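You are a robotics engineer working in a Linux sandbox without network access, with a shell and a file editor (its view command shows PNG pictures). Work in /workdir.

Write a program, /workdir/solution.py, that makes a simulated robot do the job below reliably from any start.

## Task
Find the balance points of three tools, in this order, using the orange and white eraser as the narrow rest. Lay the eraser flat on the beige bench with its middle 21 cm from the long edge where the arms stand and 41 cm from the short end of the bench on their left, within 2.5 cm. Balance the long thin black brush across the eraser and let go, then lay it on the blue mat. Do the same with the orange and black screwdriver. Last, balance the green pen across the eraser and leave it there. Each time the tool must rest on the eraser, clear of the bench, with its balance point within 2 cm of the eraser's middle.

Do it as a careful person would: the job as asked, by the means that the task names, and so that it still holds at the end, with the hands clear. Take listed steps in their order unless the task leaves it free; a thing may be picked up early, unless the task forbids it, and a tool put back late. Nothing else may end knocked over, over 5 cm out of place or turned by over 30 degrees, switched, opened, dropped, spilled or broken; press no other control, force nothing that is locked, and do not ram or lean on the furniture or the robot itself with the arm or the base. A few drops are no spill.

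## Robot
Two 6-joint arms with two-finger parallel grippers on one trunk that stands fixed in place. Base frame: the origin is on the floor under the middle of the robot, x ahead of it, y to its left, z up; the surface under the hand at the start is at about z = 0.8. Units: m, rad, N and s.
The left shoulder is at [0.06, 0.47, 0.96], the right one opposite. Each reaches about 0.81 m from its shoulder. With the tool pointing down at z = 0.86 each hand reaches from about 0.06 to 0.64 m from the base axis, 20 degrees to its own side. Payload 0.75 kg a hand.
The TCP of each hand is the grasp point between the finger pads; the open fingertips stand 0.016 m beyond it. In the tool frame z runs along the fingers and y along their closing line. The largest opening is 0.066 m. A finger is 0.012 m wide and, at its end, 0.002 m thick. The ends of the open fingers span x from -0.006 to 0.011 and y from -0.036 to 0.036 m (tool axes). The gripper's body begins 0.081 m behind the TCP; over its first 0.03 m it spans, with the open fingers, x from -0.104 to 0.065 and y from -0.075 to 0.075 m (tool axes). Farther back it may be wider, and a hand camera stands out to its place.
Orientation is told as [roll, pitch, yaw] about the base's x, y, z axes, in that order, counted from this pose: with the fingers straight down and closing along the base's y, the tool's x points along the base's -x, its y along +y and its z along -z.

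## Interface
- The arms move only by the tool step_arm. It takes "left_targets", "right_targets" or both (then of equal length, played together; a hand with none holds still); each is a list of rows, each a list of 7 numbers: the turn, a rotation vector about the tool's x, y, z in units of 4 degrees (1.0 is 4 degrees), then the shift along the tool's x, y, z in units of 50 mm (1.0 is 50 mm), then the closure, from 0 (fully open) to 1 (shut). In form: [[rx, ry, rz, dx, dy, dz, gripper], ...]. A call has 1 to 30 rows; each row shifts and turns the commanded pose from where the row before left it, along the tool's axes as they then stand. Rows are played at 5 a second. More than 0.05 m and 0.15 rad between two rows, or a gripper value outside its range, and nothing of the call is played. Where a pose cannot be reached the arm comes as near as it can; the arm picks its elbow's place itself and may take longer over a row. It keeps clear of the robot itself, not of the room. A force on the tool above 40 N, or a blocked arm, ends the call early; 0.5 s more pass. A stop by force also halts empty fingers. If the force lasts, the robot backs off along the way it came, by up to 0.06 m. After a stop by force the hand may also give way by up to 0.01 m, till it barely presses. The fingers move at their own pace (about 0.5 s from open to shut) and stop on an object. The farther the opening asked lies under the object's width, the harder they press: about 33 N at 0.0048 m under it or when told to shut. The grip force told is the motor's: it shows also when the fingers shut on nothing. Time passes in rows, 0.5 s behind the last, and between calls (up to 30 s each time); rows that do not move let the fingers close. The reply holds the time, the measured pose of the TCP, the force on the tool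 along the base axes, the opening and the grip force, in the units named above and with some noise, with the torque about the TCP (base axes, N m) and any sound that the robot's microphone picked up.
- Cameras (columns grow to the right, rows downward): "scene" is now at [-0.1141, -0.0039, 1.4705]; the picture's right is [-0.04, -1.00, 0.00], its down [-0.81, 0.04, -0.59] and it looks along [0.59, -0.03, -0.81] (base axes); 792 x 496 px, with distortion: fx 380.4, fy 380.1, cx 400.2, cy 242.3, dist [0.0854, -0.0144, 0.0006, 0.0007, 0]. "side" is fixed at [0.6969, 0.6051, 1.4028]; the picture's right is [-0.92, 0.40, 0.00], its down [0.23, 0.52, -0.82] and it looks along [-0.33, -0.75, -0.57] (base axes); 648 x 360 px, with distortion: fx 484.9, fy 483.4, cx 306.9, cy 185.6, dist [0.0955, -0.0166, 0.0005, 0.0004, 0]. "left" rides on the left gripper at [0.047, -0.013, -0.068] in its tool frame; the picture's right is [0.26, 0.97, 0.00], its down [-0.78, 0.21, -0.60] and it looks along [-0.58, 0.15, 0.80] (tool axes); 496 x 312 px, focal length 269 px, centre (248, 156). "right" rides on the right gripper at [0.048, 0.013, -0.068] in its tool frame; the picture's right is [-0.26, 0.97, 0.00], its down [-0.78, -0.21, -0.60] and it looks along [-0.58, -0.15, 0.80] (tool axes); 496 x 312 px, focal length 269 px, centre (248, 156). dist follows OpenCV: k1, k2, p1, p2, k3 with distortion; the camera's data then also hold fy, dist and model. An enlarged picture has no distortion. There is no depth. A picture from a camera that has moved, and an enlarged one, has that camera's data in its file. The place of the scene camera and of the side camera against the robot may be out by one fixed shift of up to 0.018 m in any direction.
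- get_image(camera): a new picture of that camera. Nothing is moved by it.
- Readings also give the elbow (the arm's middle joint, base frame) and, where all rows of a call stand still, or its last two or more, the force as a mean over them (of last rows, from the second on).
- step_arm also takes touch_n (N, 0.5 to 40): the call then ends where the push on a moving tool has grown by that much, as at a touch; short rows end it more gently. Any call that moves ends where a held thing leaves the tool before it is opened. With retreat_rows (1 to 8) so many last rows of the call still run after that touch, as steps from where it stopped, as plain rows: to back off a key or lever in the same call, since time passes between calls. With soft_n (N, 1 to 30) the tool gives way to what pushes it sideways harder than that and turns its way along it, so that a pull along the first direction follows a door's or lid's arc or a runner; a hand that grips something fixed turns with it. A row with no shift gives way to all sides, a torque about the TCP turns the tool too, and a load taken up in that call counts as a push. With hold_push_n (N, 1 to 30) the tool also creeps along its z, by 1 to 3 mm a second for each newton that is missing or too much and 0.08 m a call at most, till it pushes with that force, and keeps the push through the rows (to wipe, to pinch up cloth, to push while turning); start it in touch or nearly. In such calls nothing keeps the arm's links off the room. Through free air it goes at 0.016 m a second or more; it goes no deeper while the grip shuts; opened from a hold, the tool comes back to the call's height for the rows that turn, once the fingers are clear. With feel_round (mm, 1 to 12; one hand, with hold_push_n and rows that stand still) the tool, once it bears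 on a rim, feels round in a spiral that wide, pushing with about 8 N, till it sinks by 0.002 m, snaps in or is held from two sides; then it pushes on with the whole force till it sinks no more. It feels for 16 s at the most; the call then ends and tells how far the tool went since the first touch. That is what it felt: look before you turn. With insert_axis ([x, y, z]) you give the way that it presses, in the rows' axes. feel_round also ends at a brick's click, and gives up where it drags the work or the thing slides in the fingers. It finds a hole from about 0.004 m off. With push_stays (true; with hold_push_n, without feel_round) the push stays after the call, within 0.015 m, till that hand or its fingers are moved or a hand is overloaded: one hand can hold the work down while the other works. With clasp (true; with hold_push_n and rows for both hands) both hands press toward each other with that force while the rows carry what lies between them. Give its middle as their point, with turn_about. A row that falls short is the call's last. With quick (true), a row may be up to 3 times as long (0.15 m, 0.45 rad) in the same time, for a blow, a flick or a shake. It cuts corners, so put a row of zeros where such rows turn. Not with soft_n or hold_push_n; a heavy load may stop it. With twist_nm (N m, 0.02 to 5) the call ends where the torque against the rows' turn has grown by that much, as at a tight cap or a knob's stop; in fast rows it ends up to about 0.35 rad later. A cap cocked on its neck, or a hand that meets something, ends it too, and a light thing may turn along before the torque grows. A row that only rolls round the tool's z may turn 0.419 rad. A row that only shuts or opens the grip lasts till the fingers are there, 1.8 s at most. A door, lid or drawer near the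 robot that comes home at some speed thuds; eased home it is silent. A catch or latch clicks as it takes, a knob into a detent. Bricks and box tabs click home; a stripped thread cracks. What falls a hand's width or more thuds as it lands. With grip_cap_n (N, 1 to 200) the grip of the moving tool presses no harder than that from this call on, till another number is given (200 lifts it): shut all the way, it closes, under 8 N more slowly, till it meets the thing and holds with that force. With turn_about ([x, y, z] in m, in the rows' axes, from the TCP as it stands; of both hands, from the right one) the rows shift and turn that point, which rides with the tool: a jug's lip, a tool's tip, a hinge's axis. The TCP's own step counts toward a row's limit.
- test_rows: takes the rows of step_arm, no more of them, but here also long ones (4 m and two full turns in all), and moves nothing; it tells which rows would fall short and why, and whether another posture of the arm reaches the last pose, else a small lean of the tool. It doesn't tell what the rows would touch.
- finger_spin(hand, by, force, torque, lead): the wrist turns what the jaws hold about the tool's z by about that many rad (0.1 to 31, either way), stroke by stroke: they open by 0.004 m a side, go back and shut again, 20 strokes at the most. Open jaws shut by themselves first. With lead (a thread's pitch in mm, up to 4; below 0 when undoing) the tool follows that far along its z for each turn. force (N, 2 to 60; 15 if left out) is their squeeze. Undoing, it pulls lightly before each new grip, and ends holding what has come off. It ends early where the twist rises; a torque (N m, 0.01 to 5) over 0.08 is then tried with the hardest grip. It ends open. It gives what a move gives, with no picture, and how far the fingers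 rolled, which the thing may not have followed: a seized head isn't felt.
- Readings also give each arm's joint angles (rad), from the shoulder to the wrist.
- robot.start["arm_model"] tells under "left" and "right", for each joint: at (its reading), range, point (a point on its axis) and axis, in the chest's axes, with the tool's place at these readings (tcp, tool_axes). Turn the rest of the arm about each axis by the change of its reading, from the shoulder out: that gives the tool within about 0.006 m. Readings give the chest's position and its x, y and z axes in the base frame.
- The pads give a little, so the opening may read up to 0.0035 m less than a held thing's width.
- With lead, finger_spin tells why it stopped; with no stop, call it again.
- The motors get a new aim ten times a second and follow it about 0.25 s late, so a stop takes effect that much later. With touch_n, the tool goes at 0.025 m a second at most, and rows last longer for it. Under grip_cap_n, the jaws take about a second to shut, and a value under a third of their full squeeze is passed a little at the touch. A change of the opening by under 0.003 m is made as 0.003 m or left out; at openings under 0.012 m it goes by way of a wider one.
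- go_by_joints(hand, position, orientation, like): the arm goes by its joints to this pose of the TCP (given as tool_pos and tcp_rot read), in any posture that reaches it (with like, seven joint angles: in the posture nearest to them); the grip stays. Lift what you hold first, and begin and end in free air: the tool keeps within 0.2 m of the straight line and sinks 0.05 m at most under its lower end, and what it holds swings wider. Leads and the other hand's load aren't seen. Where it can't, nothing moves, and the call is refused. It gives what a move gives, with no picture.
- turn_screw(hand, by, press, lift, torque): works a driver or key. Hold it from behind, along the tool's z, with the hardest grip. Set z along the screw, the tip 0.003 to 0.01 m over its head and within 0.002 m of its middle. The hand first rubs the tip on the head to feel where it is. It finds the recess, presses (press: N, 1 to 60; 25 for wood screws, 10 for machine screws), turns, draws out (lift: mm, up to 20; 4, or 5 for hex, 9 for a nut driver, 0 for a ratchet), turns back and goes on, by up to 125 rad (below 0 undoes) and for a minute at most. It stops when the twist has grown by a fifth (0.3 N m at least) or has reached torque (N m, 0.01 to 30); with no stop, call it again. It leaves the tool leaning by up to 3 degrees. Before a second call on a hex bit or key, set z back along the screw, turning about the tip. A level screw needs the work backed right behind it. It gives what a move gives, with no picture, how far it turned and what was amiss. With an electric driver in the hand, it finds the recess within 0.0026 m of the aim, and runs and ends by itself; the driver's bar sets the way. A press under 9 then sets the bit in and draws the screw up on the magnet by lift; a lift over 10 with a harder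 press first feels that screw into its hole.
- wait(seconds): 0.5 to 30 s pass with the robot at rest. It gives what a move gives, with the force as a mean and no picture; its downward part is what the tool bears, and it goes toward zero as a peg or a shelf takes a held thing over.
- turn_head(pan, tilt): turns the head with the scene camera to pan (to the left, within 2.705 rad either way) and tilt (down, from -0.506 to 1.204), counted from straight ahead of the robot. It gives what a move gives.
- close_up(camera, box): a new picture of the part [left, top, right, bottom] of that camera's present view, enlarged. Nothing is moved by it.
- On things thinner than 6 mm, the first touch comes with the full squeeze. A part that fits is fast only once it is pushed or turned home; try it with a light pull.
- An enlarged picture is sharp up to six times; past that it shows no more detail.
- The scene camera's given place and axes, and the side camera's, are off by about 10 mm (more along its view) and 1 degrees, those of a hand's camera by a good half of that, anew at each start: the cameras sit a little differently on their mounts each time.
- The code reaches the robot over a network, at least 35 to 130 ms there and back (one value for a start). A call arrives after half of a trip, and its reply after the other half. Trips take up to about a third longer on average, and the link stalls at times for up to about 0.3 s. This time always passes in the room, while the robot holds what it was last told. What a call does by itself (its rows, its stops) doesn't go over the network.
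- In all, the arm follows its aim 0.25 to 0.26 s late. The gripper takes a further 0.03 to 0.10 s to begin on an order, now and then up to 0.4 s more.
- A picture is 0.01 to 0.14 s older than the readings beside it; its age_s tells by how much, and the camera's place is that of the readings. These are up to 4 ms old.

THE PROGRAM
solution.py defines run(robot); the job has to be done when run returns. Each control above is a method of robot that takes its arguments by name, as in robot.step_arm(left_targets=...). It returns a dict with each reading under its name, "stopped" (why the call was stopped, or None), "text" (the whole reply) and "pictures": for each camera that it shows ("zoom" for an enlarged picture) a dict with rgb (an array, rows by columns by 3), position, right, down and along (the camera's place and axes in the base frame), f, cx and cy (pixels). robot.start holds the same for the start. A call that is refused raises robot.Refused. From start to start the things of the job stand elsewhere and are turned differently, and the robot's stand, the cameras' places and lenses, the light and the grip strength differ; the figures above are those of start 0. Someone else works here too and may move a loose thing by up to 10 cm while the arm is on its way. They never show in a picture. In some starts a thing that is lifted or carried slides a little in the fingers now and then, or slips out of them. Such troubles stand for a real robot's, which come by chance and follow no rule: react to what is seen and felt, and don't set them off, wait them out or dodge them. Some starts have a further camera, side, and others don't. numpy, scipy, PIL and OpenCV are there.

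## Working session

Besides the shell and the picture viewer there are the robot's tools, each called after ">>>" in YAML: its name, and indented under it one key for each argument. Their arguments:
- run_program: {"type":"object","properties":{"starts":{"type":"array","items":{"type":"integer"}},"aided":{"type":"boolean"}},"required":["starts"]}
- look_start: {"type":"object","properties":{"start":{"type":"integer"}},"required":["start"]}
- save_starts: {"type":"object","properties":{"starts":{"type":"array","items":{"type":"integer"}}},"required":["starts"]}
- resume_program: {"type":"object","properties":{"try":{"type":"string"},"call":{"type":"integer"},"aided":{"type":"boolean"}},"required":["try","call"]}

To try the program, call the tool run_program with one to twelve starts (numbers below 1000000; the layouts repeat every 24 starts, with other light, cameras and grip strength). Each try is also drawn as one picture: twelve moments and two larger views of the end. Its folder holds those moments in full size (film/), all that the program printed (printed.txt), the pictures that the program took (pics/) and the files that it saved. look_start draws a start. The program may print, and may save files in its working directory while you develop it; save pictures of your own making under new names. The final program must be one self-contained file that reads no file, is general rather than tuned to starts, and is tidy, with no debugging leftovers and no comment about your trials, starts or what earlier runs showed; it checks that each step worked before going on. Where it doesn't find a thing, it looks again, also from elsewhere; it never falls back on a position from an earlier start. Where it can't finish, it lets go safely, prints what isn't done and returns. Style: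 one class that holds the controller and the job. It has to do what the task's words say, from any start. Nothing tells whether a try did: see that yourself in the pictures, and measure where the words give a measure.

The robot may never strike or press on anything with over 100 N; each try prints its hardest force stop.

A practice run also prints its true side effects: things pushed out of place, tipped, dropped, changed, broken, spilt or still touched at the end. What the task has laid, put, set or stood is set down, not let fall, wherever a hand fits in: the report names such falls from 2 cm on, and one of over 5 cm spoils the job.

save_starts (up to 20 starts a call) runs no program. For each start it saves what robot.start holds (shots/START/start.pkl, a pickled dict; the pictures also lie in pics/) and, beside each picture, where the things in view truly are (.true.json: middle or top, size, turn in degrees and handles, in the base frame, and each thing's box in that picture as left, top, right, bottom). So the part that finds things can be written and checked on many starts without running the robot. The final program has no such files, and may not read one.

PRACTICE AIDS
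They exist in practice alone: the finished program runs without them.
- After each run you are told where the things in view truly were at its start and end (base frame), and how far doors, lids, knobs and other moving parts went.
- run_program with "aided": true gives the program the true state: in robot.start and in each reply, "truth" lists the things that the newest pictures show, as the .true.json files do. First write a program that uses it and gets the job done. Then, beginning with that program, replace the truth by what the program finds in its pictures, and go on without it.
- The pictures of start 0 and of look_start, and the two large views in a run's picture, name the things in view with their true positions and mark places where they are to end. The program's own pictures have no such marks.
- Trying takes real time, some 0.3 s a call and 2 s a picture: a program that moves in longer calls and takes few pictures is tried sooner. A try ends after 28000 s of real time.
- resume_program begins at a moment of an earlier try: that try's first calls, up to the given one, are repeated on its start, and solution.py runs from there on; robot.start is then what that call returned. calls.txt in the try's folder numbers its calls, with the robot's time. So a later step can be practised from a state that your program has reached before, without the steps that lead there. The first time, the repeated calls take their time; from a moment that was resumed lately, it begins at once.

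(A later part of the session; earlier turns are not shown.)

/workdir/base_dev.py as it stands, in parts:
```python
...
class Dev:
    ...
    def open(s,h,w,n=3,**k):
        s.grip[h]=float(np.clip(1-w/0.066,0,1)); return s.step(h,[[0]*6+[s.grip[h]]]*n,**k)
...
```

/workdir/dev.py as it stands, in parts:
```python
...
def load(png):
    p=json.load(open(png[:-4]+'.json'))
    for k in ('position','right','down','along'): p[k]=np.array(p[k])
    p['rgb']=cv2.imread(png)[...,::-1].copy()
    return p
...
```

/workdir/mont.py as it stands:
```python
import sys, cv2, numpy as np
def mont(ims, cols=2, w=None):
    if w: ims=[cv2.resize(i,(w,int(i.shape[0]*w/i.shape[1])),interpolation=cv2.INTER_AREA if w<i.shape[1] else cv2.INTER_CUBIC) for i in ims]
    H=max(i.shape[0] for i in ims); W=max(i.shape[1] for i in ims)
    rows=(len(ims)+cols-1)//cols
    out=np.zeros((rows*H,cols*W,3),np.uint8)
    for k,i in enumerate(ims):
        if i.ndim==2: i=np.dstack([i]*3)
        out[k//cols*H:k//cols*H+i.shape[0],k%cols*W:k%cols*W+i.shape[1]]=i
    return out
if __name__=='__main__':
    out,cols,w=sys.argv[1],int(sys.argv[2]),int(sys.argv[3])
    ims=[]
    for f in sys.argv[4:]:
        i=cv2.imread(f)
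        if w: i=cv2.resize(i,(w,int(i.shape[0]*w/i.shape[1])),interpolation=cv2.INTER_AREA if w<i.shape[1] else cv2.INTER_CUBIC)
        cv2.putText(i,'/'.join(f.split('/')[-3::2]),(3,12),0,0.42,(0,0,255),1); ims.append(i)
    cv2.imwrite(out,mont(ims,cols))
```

View /workdir/pics/a.png

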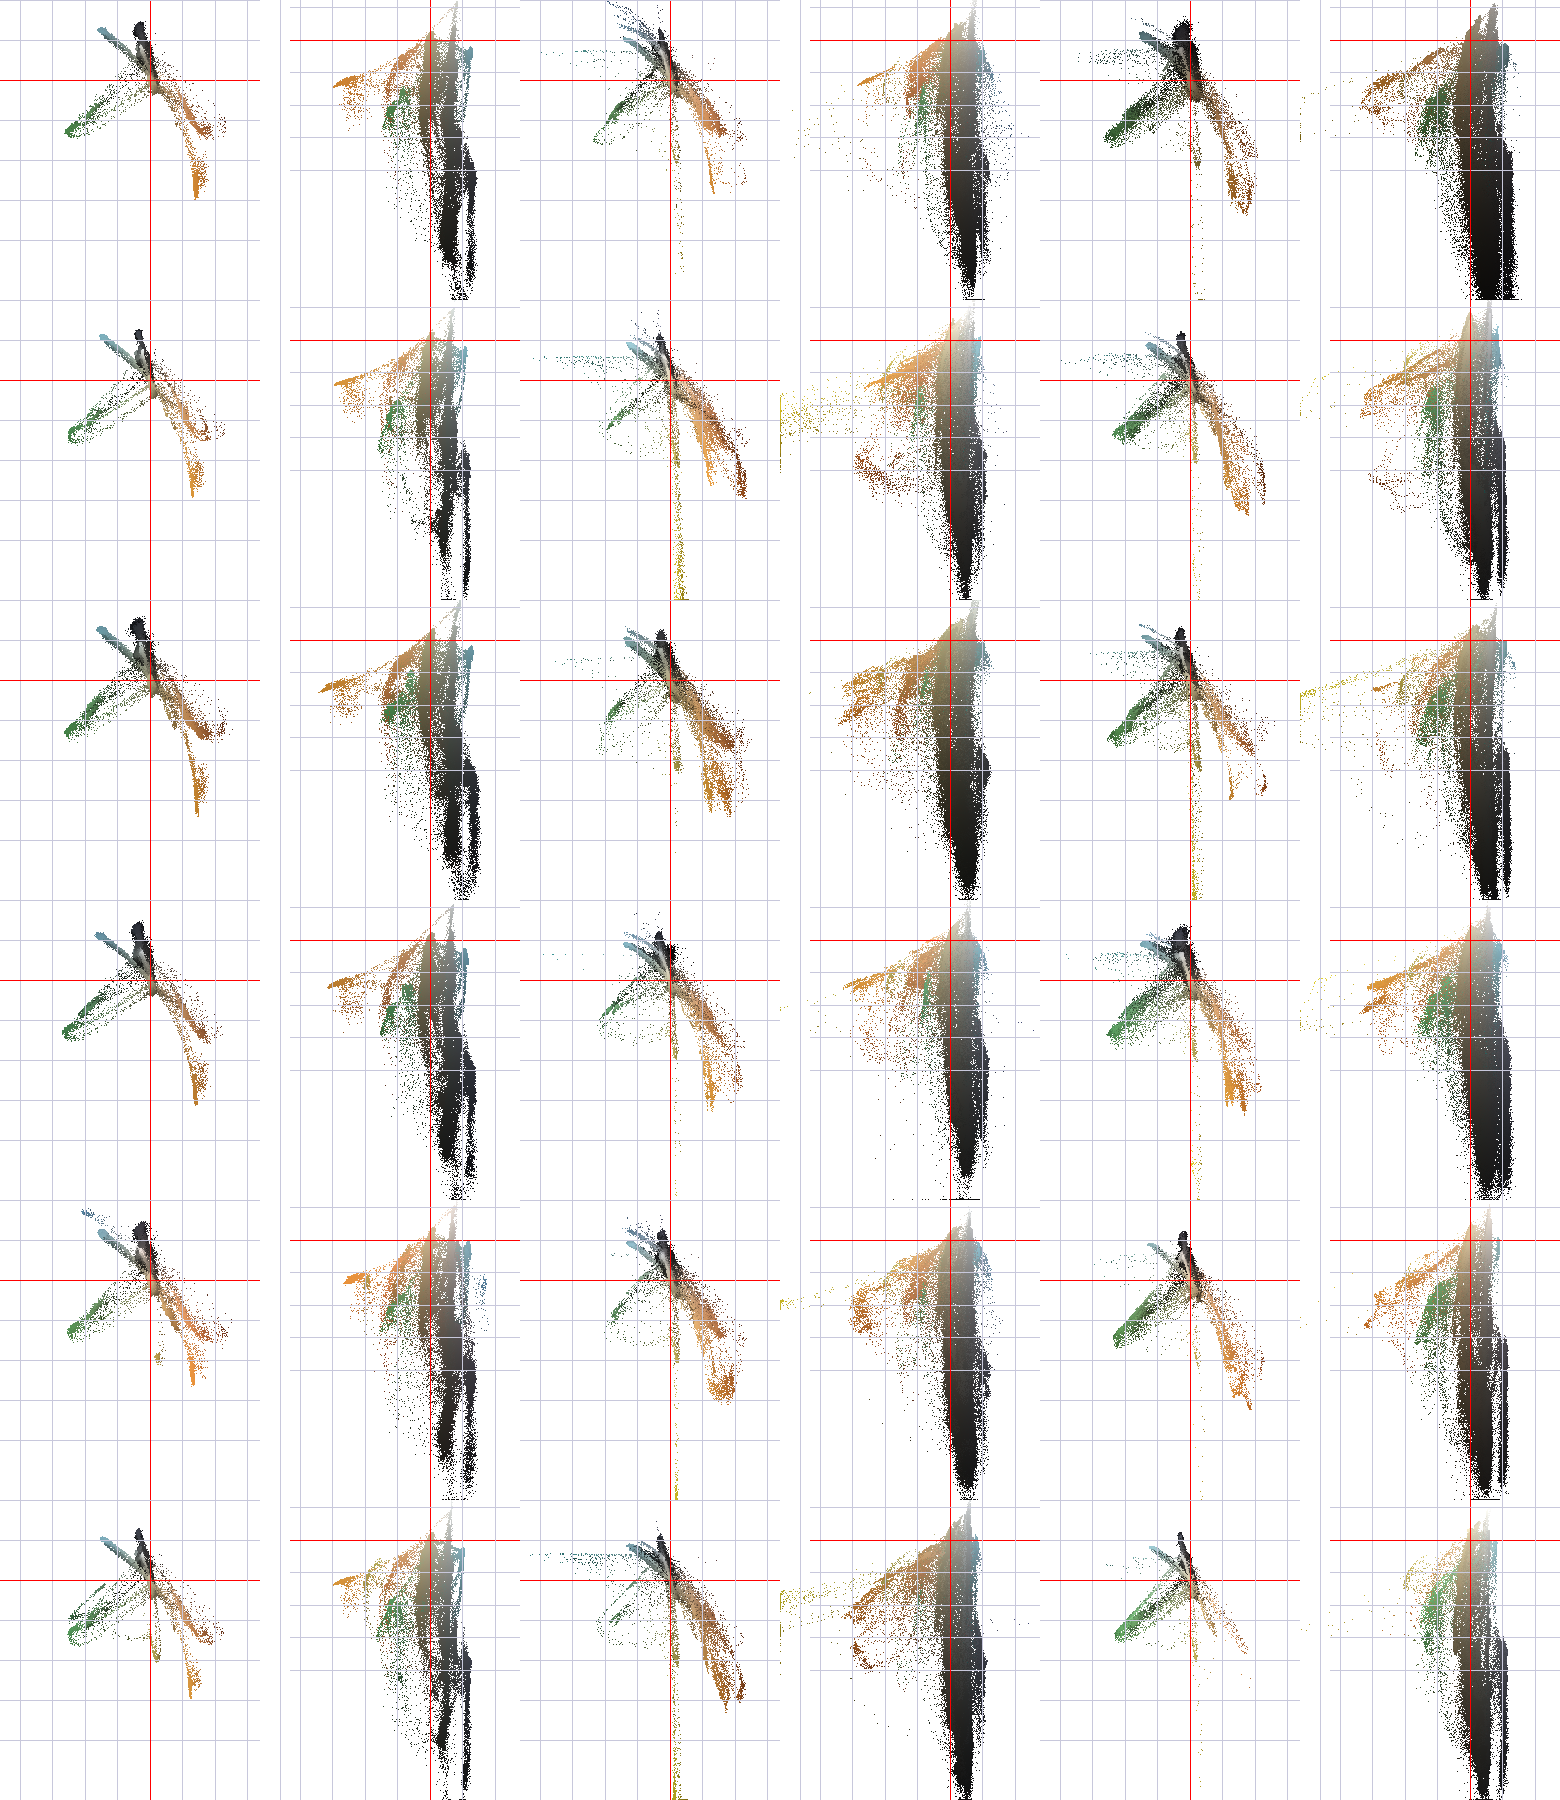

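```bash
mkdir -p /workdir/src && cd /workdir && cat > src/a_head.py <<'EOF'
"""Balance a brush, a screwdriver and a pen on an eraser.

Every thing has a small solid model whose outline is fitted to the pictures. One
Kalman filter holds the things' poses together with the errors of the cameras and
the arms, so each look both finds the things and calibrates the robot.
"""
import itertools
from types import SimpleNamespace

import cv2
import numpy as np
from scipy.spatial.transform import Rotation

HANDS = ("left", "right")
TOOLS = ("brush", "screwdriver", "pen")
LOOSE = ("eraser",) + TOOLS
BENCH_Z = 0.8
RAIL_WIDTH = 0.045                      # metal rail between the beige top and the long edge
SPOT_FROM_FRONT, SPOT_FROM_LEFT = 0.21, 0.41

DARK, ORANGE, GREEN, WHITE, BLUE, BEIGE, METAL, HIDDEN, EMPTY = range(9)

# A thing's x runs along it to its tip. Stations: x, half width, half height (mm) and the
# colour from there on. The first number tells how square the section is (2 is round).
SHAPES = {
    "eraser": (12, [(-31, 10.5, 5.5, METAL), (-30, 11.2, 6.2, ORANGE), (8, 11.2, 6.2, WHITE),
                    (31, 11, 6, None)]),
    "brush": (6, [(-80, 7, 4, DARK), (-40, 7, 4, DARK), (0, 7, 4, DARK), (40, 7, 4, METAL), (40.2, 8.3, 4.4, METAL),
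                  (56.4, 8.3, 4.4, METAL), (56.6, 7.8, 2.7, DARK), (80, 7.8, 2.7, None)]),
    "screwdriver": (2.3, [(-102, 6, 6, ORANGE), (-100, 11, 10, ORANGE), (-96, 15, 14, ORANGE), (-90, 16.5, 15, DARK),
                          (-70, 16.8, 15.4, DARK), (-50, 16.5, 15, DARK), (-40, 15.3, 14, DARK), (-29, 13, 12, ORANGE),
                          (-20, 12.5, 11.5, ORANGE), (-11, 13.5, 12.5, ORANGE), (-5, 12.3, 11.5, ORANGE), (-2, 9, 8, ORANGE),
                          (-1.9, 3, 3, METAL), (45, 3, 3, METAL), (87, 3, 3, DARK), (97, 3, 3, DARK), (102, 1, 1, None)]),
    "pen": (2, [(-71, 1.8, 1.8, METAL), (-63.7, 1.8, 1.8, GREEN), (-63.5, 2.6, 2.6, GREEN), (-59.5, 4.7, 4.7, GREEN), (-13.5, 4.8, 4.8, METAL),
                (-11, 4.8, 4.8, GREEN), (19, 4.8, 4.8, DARK), (53.5, 4.6, 4.6, METAL), (71, 0.6, 0.6, None)]),
}
MAT_SIZE = (0.26, 0.20, 0.003)
# A finger's stations in the tool frame: z, x from, x to, thickness (mm).
FINGER = [(16, -3.5, 8.5, 2), (-14, -12, 17, 14), (-35, -22, 27, 24), (-60, -25, 30, 24)]

DOWN = np.diag([-1.0, 1.0, -1.0])


EOF
cat > src/b_geom.py <<'EOF'
def frame(rotation=None, position=(0, 0, 0)):
    pose = np.eye(4)
    if rotation is not None:
        pose[:3, :3] = rotation
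    pose[:3, 3] = position
    return pose


def turn(vector):
    return cv2.Rodrigues(np.asarray(vector, float))[0]


def nudge(six):
    """The pose for a shift (first three) and a rotation vector (last three)."""
    return frame(turn(six[3:]), six[:3])


def difference(pose):
    return np.r_[pose[:3, 3], Rotation.from_matrix(pose[:3, :3]).as_rotvec()]


def inverse(pose):
    return frame(pose[:3, :3].T, -pose[:3, :3].T @ pose[:3, 3])


def apply(pose, points):
    return np.asarray(points, float) @ pose[:3, :3].T + pose[:3, 3]


def lying(position, heading):
    return frame(turn([0, 0, heading]), position)


def heading_of(pose):
    return np.arctan2(pose[1, 0], pose[0, 0])


def wrap(angle):
    return (angle + np.pi) % (2 * np.pi) - np.pi


def ramp(value, zero, one):
    return np.clip((value - zero) / (one - zero), 0, 1)


def box(xs, ys, zs):
    return np.array(list(itertools.product(xs, ys, zs)), float)


def solid(name):
    """A thing as convex pieces (corners, colour) in its own frame."""
    if name == "bench":
        return [(box((0, 0.9), (0, -1.6), (0,)), BEIGE)]
    if name == "mat":
        return [(box((-0.5, 0.5), (-0.5, 0.5), (0.5,)) * MAT_SIZE, BLUE)]
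    power, stations = SHAPES[name]
    angles = (np.arange(20) + 0.5) * np.pi / 10
    circle = np.c_[np.cos(angles), np.sin(angles)]
    section = np.sign(circle) * np.abs(circle) ** (2 / power)
    section /= section.max()
    rings = [np.c_[np.full(20, x), section * (w, h)] / 1000 for x, w, h, _ in stations]
    return [(np.vstack(rings[i:i + 2]), stations[i][3]) for i in range(len(rings) - 1)]


def fingers(opening, colour):
    """Both fingers as convex pieces in the tool frame; only their ends get the colour."""
    pieces = []
    for side in (-1, 1):
        rings = [box((a, b), (0, side * t), (z,)) / 1000 + (0, side * opening / 2, 0)
                 for z, a, b, t in FINGER]
        pieces += [(np.vstack(rings[i:i + 2]), HIDDEN if i else colour) for i in range(len(rings) - 1)]
    return pieces


def project(lens, points):
    return lens.centre + lens.f * points[..., :2] / points[..., 2:]


def silhouette(lens, corners, near=0.008):
    """The corners (camera frame) that make up a convex piece's outline, in order."""
    behind = corners[:, 2] < near
    if behind.all():
        return corners[:0]
    if behind.any():
        a, b = corners[~behind][:, None], corners[behind][None]
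        cuts = a + (b - a) * (near - a[..., 2:]) / (b[..., 2:] - a[..., 2:])
        corners = np.vstack([corners[~behind], cuts.reshape(-1, 3)])
    return corners[cv2.convexHull(project(lens, corners).astype(np.float32), returnPoints=False)[:, 0]]


def paint(canvas, lens, pose, pieces, margin=0):
    """Paint the pieces' colours, far ones first; return their outlines."""
    eye = inverse(pose)[0, 3]

    def order(piece):
        along = piece[0][:, 0]
        return piece[1] == HIDDEN, -max(along.min() - eye, eye - along.max())

    outlines = []
    for corners, colour in sorted(pieces, key=order):
        outline = silhouette(lens, apply(pose, corners))
        if len(outline) > 2:
            polygon = np.round(project(lens, outline) * 16).astype(np.int32)
            cv2.fillConvexPoly(canvas, polygon, colour, shift=4)
            if margin:
                cv2.polylines(canvas, [polygon], True, colour, 2 * margin, shift=4)
            outlines.append((outline, colour))
    return outlines


def sample(image, pixels):
    pixels = pixels.astype(np.float32)
    return cv2.remap(image, pixels[..., 0], pixels[..., 1], cv2.INTER_LINEAR, borderMode=cv2.BORDER_REPLICATE)


def colour_shares(rgb, on_bench):
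    """How far each pixel has each colour, judged against the bench's beige."""
    soft = cv2.GaussianBlur(rgb, (0, 0), 0.8) + 6
    red, green, blue = cv2.split(soft)
    beige = (green > 1.04 * blue) & (red > blue) & (green > 0.55 * np.percentile(green, 90))
    if (beige & on_bench).sum() > 2000:
        beige &= on_bench
    reference = np.median(soft[beige], axis=0) if beige.sum() > 200 else np.float32([190, 178, 146])
    red, green, blue = cv2.split(np.log(soft / reference))
    warm, cold, light = red - green, blue - green, (red + green + blue) / 3
    shares = {ORANGE: ramp(warm, 0.10, 0.18) * ramp(cold, -0.03, -0.10) * ramp(light, -1.6, -1.2),
              GREEN: ramp(warm, -0.12, -0.24) * ramp(cold, 0.10, 0.02) * ramp(light, -1.6, -1.2),
              BLUE: ramp(warm, -0.11, -0.19) * ramp(cold, 0.08, 0.16) * ramp(light, -0.9, -0.65)}
    plain = np.clip(1 - sum(shares.values()), 0, 1)
    grey = ramp(cold, 0.03, 0.10)
    shares[DARK] = plain * ramp(light - 0.25 * grey, -0.7, -0.9)
    shares[WHITE] = (plain - shares[DARK]) * grey
    shares[BEIGE] = (plain - shares[DARK]) * (1 - grey)
    return shares


def edge_points(lens, pose, pieces, hidden):
    """Points on a model's visible edges: place (own frame), pixel, normal, colours inside and out."""
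    canvas = np.full(hidden.shape, EMPTY, np.uint8)
    outlines = paint(canvas, lens, pose, pieces)
    canvas[hidden] = HIDDEN
    points, normals, colours = [np.zeros((0, 3))], [np.zeros((0, 2))], []
    for outline, colour in outlines:
        if colour == HIDDEN:
            continue
        ring = np.vstack([outline, outline[:1]])
        sides = np.diff(project(lens, ring), axis=0)
        lengths = np.hypot(*sides.T) + 1e-9
        ends = np.cumsum(lengths)
        marks = np.arange(0.5, ends[-1], 8 if colour in (BEIGE, BLUE) else 3)
        side = np.searchsorted(ends, marks)
        rest = ((ends[side] - marks) / lengths[side])[:, None]
        a, b = rest / ring[side, 2:], (1 - rest) / ring[side + 1, 2:]
        points.append((a * ring[side] + b * ring[side + 1]) / (a + b))
        normals.append(sides[side][:, ::-1] * (1, -1) / lengths[side, None])
        colours += [colour] * len(marks)
    points, normals, colours = np.vstack(points), np.vstack(normals), np.array(colours, int)
    pixels = project(lens, points)
    keep = np.flatnonzero(((pixels > 4) & (pixels < np.array(hidden.shape[::-1]) - 5)).all(axis=1))
    inner, outer = (canvas[tuple(np.round(pixels[keep] + step * normals[keep]).astype(int).T[::-1])]
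                    for step in (-1.2, 2))
    edge = (inner == colours[keep]) & (outer != inner) & (outer != HIDDEN) & (np.minimum(inner, outer) < METAL)
    keep = keep[edge]
    return apply(inverse(pose), points[keep]), pixels[keep], normals[keep], inner[edge], outer[edge]


def match_edges(view, pose, pieces, hidden, reach):
    """Seek each model edge in the picture, up to `reach` pixels along its normal."""
    points, pixels, normals, inner, outer = edge_points(view.lens, pose, pieces, hidden)
    if len(points) == 0:
        return SimpleNamespace(points=points, pixels=pixels, normals=normals, sought=0)
    steps = np.arange(-reach - 3, reach + 4)
    lines = pixels[:, None] + steps[:, None] * normals[:, None]
    shares = np.zeros((EMPTY + 1,) + lines.shape[:2])
    for colour, share in view.shares.items():
        shares[colour] = sample(share, lines)
    rows = np.arange(len(points))
    inside, outside = shares[inner, rows], shares[outer, rows]
    inside = np.where(inner[:, None] == METAL, 1 - outside, inside)
    outside = np.where(outer[:, None] >= METAL, 1 - inside, outside)
    outside *= np.where(outer[:, None] == EMPTY, 1 - shares[DARK], 1)

    def around(values, offsets):
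        return np.mean([values[:, 3 + k:len(steps) - 3 + k] for k in offsets], axis=0)

    strength = around(inside, (-3, -2, -1)) + around(outside, (1, 2, 3)) - 1
    best = np.argmax(strength - 0.2 * np.abs(steps[3:-3]) / reach, axis=1)
    found = strength[rows, best] > 0.5
    pixels = lines[rows, best + 3]
    fine = np.arange(-3, 3.1, 0.5)
    for _ in range(2):
        profile = sample(view.rgb, pixels[:, None] + fine[:, None] * normals[:, None])
        profile -= profile[:, -2:].mean(axis=1, keepdims=True)
        contrast = profile[:, :2].mean(axis=1, keepdims=True)
        within = (profile * contrast).sum(axis=2) / ((contrast ** 2).sum(axis=2) + 1)
        pixels = pixels + normals * (0.5 * ramp(within, 0.2, 0.8).sum(axis=1, keepdims=True) - 3.25)
    return SimpleNamespace(points=points[found], pixels=pixels[found], normals=normals[found], sought=len(points))


def search(view, camera, pieces, hidden, guess, extent, headings):
    """Slide and turn a model over the picture, seen from above; return the best score and pose."""
    size = max(np.linalg.norm(corners, axis=1).max() for corners, _ in pieces) + 0.015
    cell, drop = 0.002, camera[2, 3] - guess[2, 3]
    above = frame(np.diag([1.0, -1.0, -1.0]), camera[:3, 3])
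    middle = apply(inverse(above), guess[:3, 3])[:2] / cell
    half, slack = int(size / cell), (np.asarray(extent) / cell).astype(int)
    u, v = np.meshgrid(*(np.arange(-half - s, half + s + 1) * cell for s in slack))
    seen = apply(inverse(camera), guess[:3, 3] + np.dstack([u, -v, 0 * u]))
    seen[..., 2] = np.maximum(seen[..., 2], 1e-3)
    pixels = np.clip(project(view.lens, seen), -9, 9999)
    visible = sample(np.pad(np.float32(~hidden)[1:-1, 1:-1], 1), pixels)
    colours = {colour for _, colour in pieces if colour < METAL}
    maps = {colour: visible * (2 * sample(view.shares[colour], pixels) - 1) for colour in colours}
    lens = SimpleNamespace(f=drop / cell, centre=half - middle)
    best = (-1.0, guess)
    for heading in headings:
        pose = frame(turn([0, 0, heading]) @ guess[:3, :3], guess[:3, 3])
        canvas = np.full((2 * half + 1,) * 2, EMPTY, np.uint8)
        paint(canvas, lens, inverse(above) @ pose, pieces)
        score, total = 0, 1e-6
        for colour in colours:
            part = np.float32(canvas == colour)
            rim = cv2.dilate(part, np.ones((7, 7), np.uint8)) - part
            kernel = (part - rim * part.sum() / max(rim.sum(), 1)) * (0.5 if colour == WHITE else 1)
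            score = score + cv2.matchTemplate(maps[colour], np.float32(kernel), cv2.TM_CCORR)
            total += np.abs(kernel).sum()
        _, top, _, place = cv2.minMaxLoc(score / total)
        if top > best[0]:
            pose[:2, 3] += (place - slack) * (cell, -cell)
            best = (top, pose)
    return best


EOF
cat src/a_head.py src/b_geom.py > vis.py
cat > t1.py <<'EOF'
from vis import *
import pickle,time,sys
from mont import mont
np.set_printoptions(precision=4,suppress=True,linewidth=200)
def mkview(p):
    cam=frame(np.array([p['right'],p['down'],p['along']]).T,p['position']); u,_,v=np.linalg.svd(cam[:3,:3]); cam[:3,:3]=u@v
    lens=SimpleNamespace(f=p['f'],centre=np.array([p['cx'],p['cy']])-0.5)
    rgb=np.float32(p['rgb']); c=np.zeros(rgb.shape[:2],np.uint8)
    paint(c,lens,inverse(cam),[(box((0.3,0.9),(-0.6,0.2),(0.8,)),1)])
    return SimpleNamespace(lens=lens,rgb=rgb,shares=colour_shares(rgb,c>0),camera=cam)
def true_pose(T,n):
    t=T[n]
    if n=='bench': return lying([0.255,t['top'][1]+0.86,0.8],0)
    z={'eraser':0.8061,'brush':0.8044,'screwdriver':0.8154,'pen':0.805,'mat':0.8013}[n]
    return lying([*t['centre'][:2],z],np.radians(t['yaw']))
PAL=np.float32([[0,0,0],[0,128,255],[0,200,0],[255,255,255],[255,128,0],[120,160,180]])
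def classes(v): return np.uint8(sum(v.shares[k][...,None]*PAL[k] for k in range(6)).clip(0,255))
if __name__=='__main__':
    ims=[]
    for st in (0,1,2,3,8,10):
        L=pickle.load(open(f'runs/004_start{st}/log.pkl','rb'))
        V=[e for e in L if e['tag'].startswith('view')]
        for e in [[e for e in L if e['tag']=='corner'][0],V[2],V[6],V[-8]]:
            v=mkview(e['pic']); ims.append(classes(v))
        e=[e for e in L if e['tag']=='corner'][0]; v=mkview(e['pic'])
        for n in LOOSE:
            t=time.time(); tp=true_pose(e['truth'],n)
            sc,p=search(v,v.camera,solid(n),np.zeros(v.rgb.shape[:2],bool),lying([0.45,0,tp[2,3]],0),(0.3,0.45),np.radians(np.arange(0,360,4)))
            print(st,n,round(sc,2),p[:2,3]-tp[:2,3],np.degrees(heading_of(p)),round(time.time()-t,2))
    cv2.imwrite('pics/a.png',mont(ims,4,400))
EOF
python3 t1.py
```

```text
0 eraser 0.85 [0.001 0.013] 180.0 0.22
0 brush 0.83 [0.003 0.014] 180.0 0.16
0 screwdriver 0.75 [-0.003  0.018] 180.0 0.31
0 pen 0.24 [0.063 0.228] -176.00000000000003 0.28
1 eraser 0.83 [ 0.002 -0.001] 180.0 0.22
1 brush 0.79 [ 0.    -0.002] 180.0 0.16
1 screwdriver 0.72 [-0.008 -0.005] 180.0 0.31
1 pen 0.24 [0.181 0.387] 176.0 0.28
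2 eraser 0.9 [-0.003  0.   ] 180.0 0.22
2 brush 0.76 [-0.003  0.   ] 180.0 0.16
2 screwdriver 0.75 [-0.009  0.002] 180.0 0.31
2 pen 0.28 [ 0.004 -0.008] 180.0 0.28
3 eraser 0.87 [ 0.014 -0.001] -176.00000000000003 0.23
3 brush 0.71 [ 0.012 -0.001] 180.0 0.16
3 screwdriver 0.79 [0.006 0.002] 180.0 0.31
3 pen 0.24 [0.02  0.333] -176.00000000000003 0.28
8 eraser 0.72 [-0.027  0.003] -176.00000000000003 0.21
8 brush 0.68 [-0.037  0.004] 180.0 0.15
8 screwdriver 0.7 [-0.041  0.002] 180.0 0.31
8 pen 0.25 [0.289 0.342] -176.00000000000003 0.28
10 eraser 0.87 [-0.012 -0.011] 180.0 0.22
10 brush 0.87 [-0.011 -0.004] 180.0 0.16
10 screwdriver 0.7 [-0.01  -0.005] 180.0 0.31
10 pen 0.22 [0.118 0.48 ] 176.0 0.29
```

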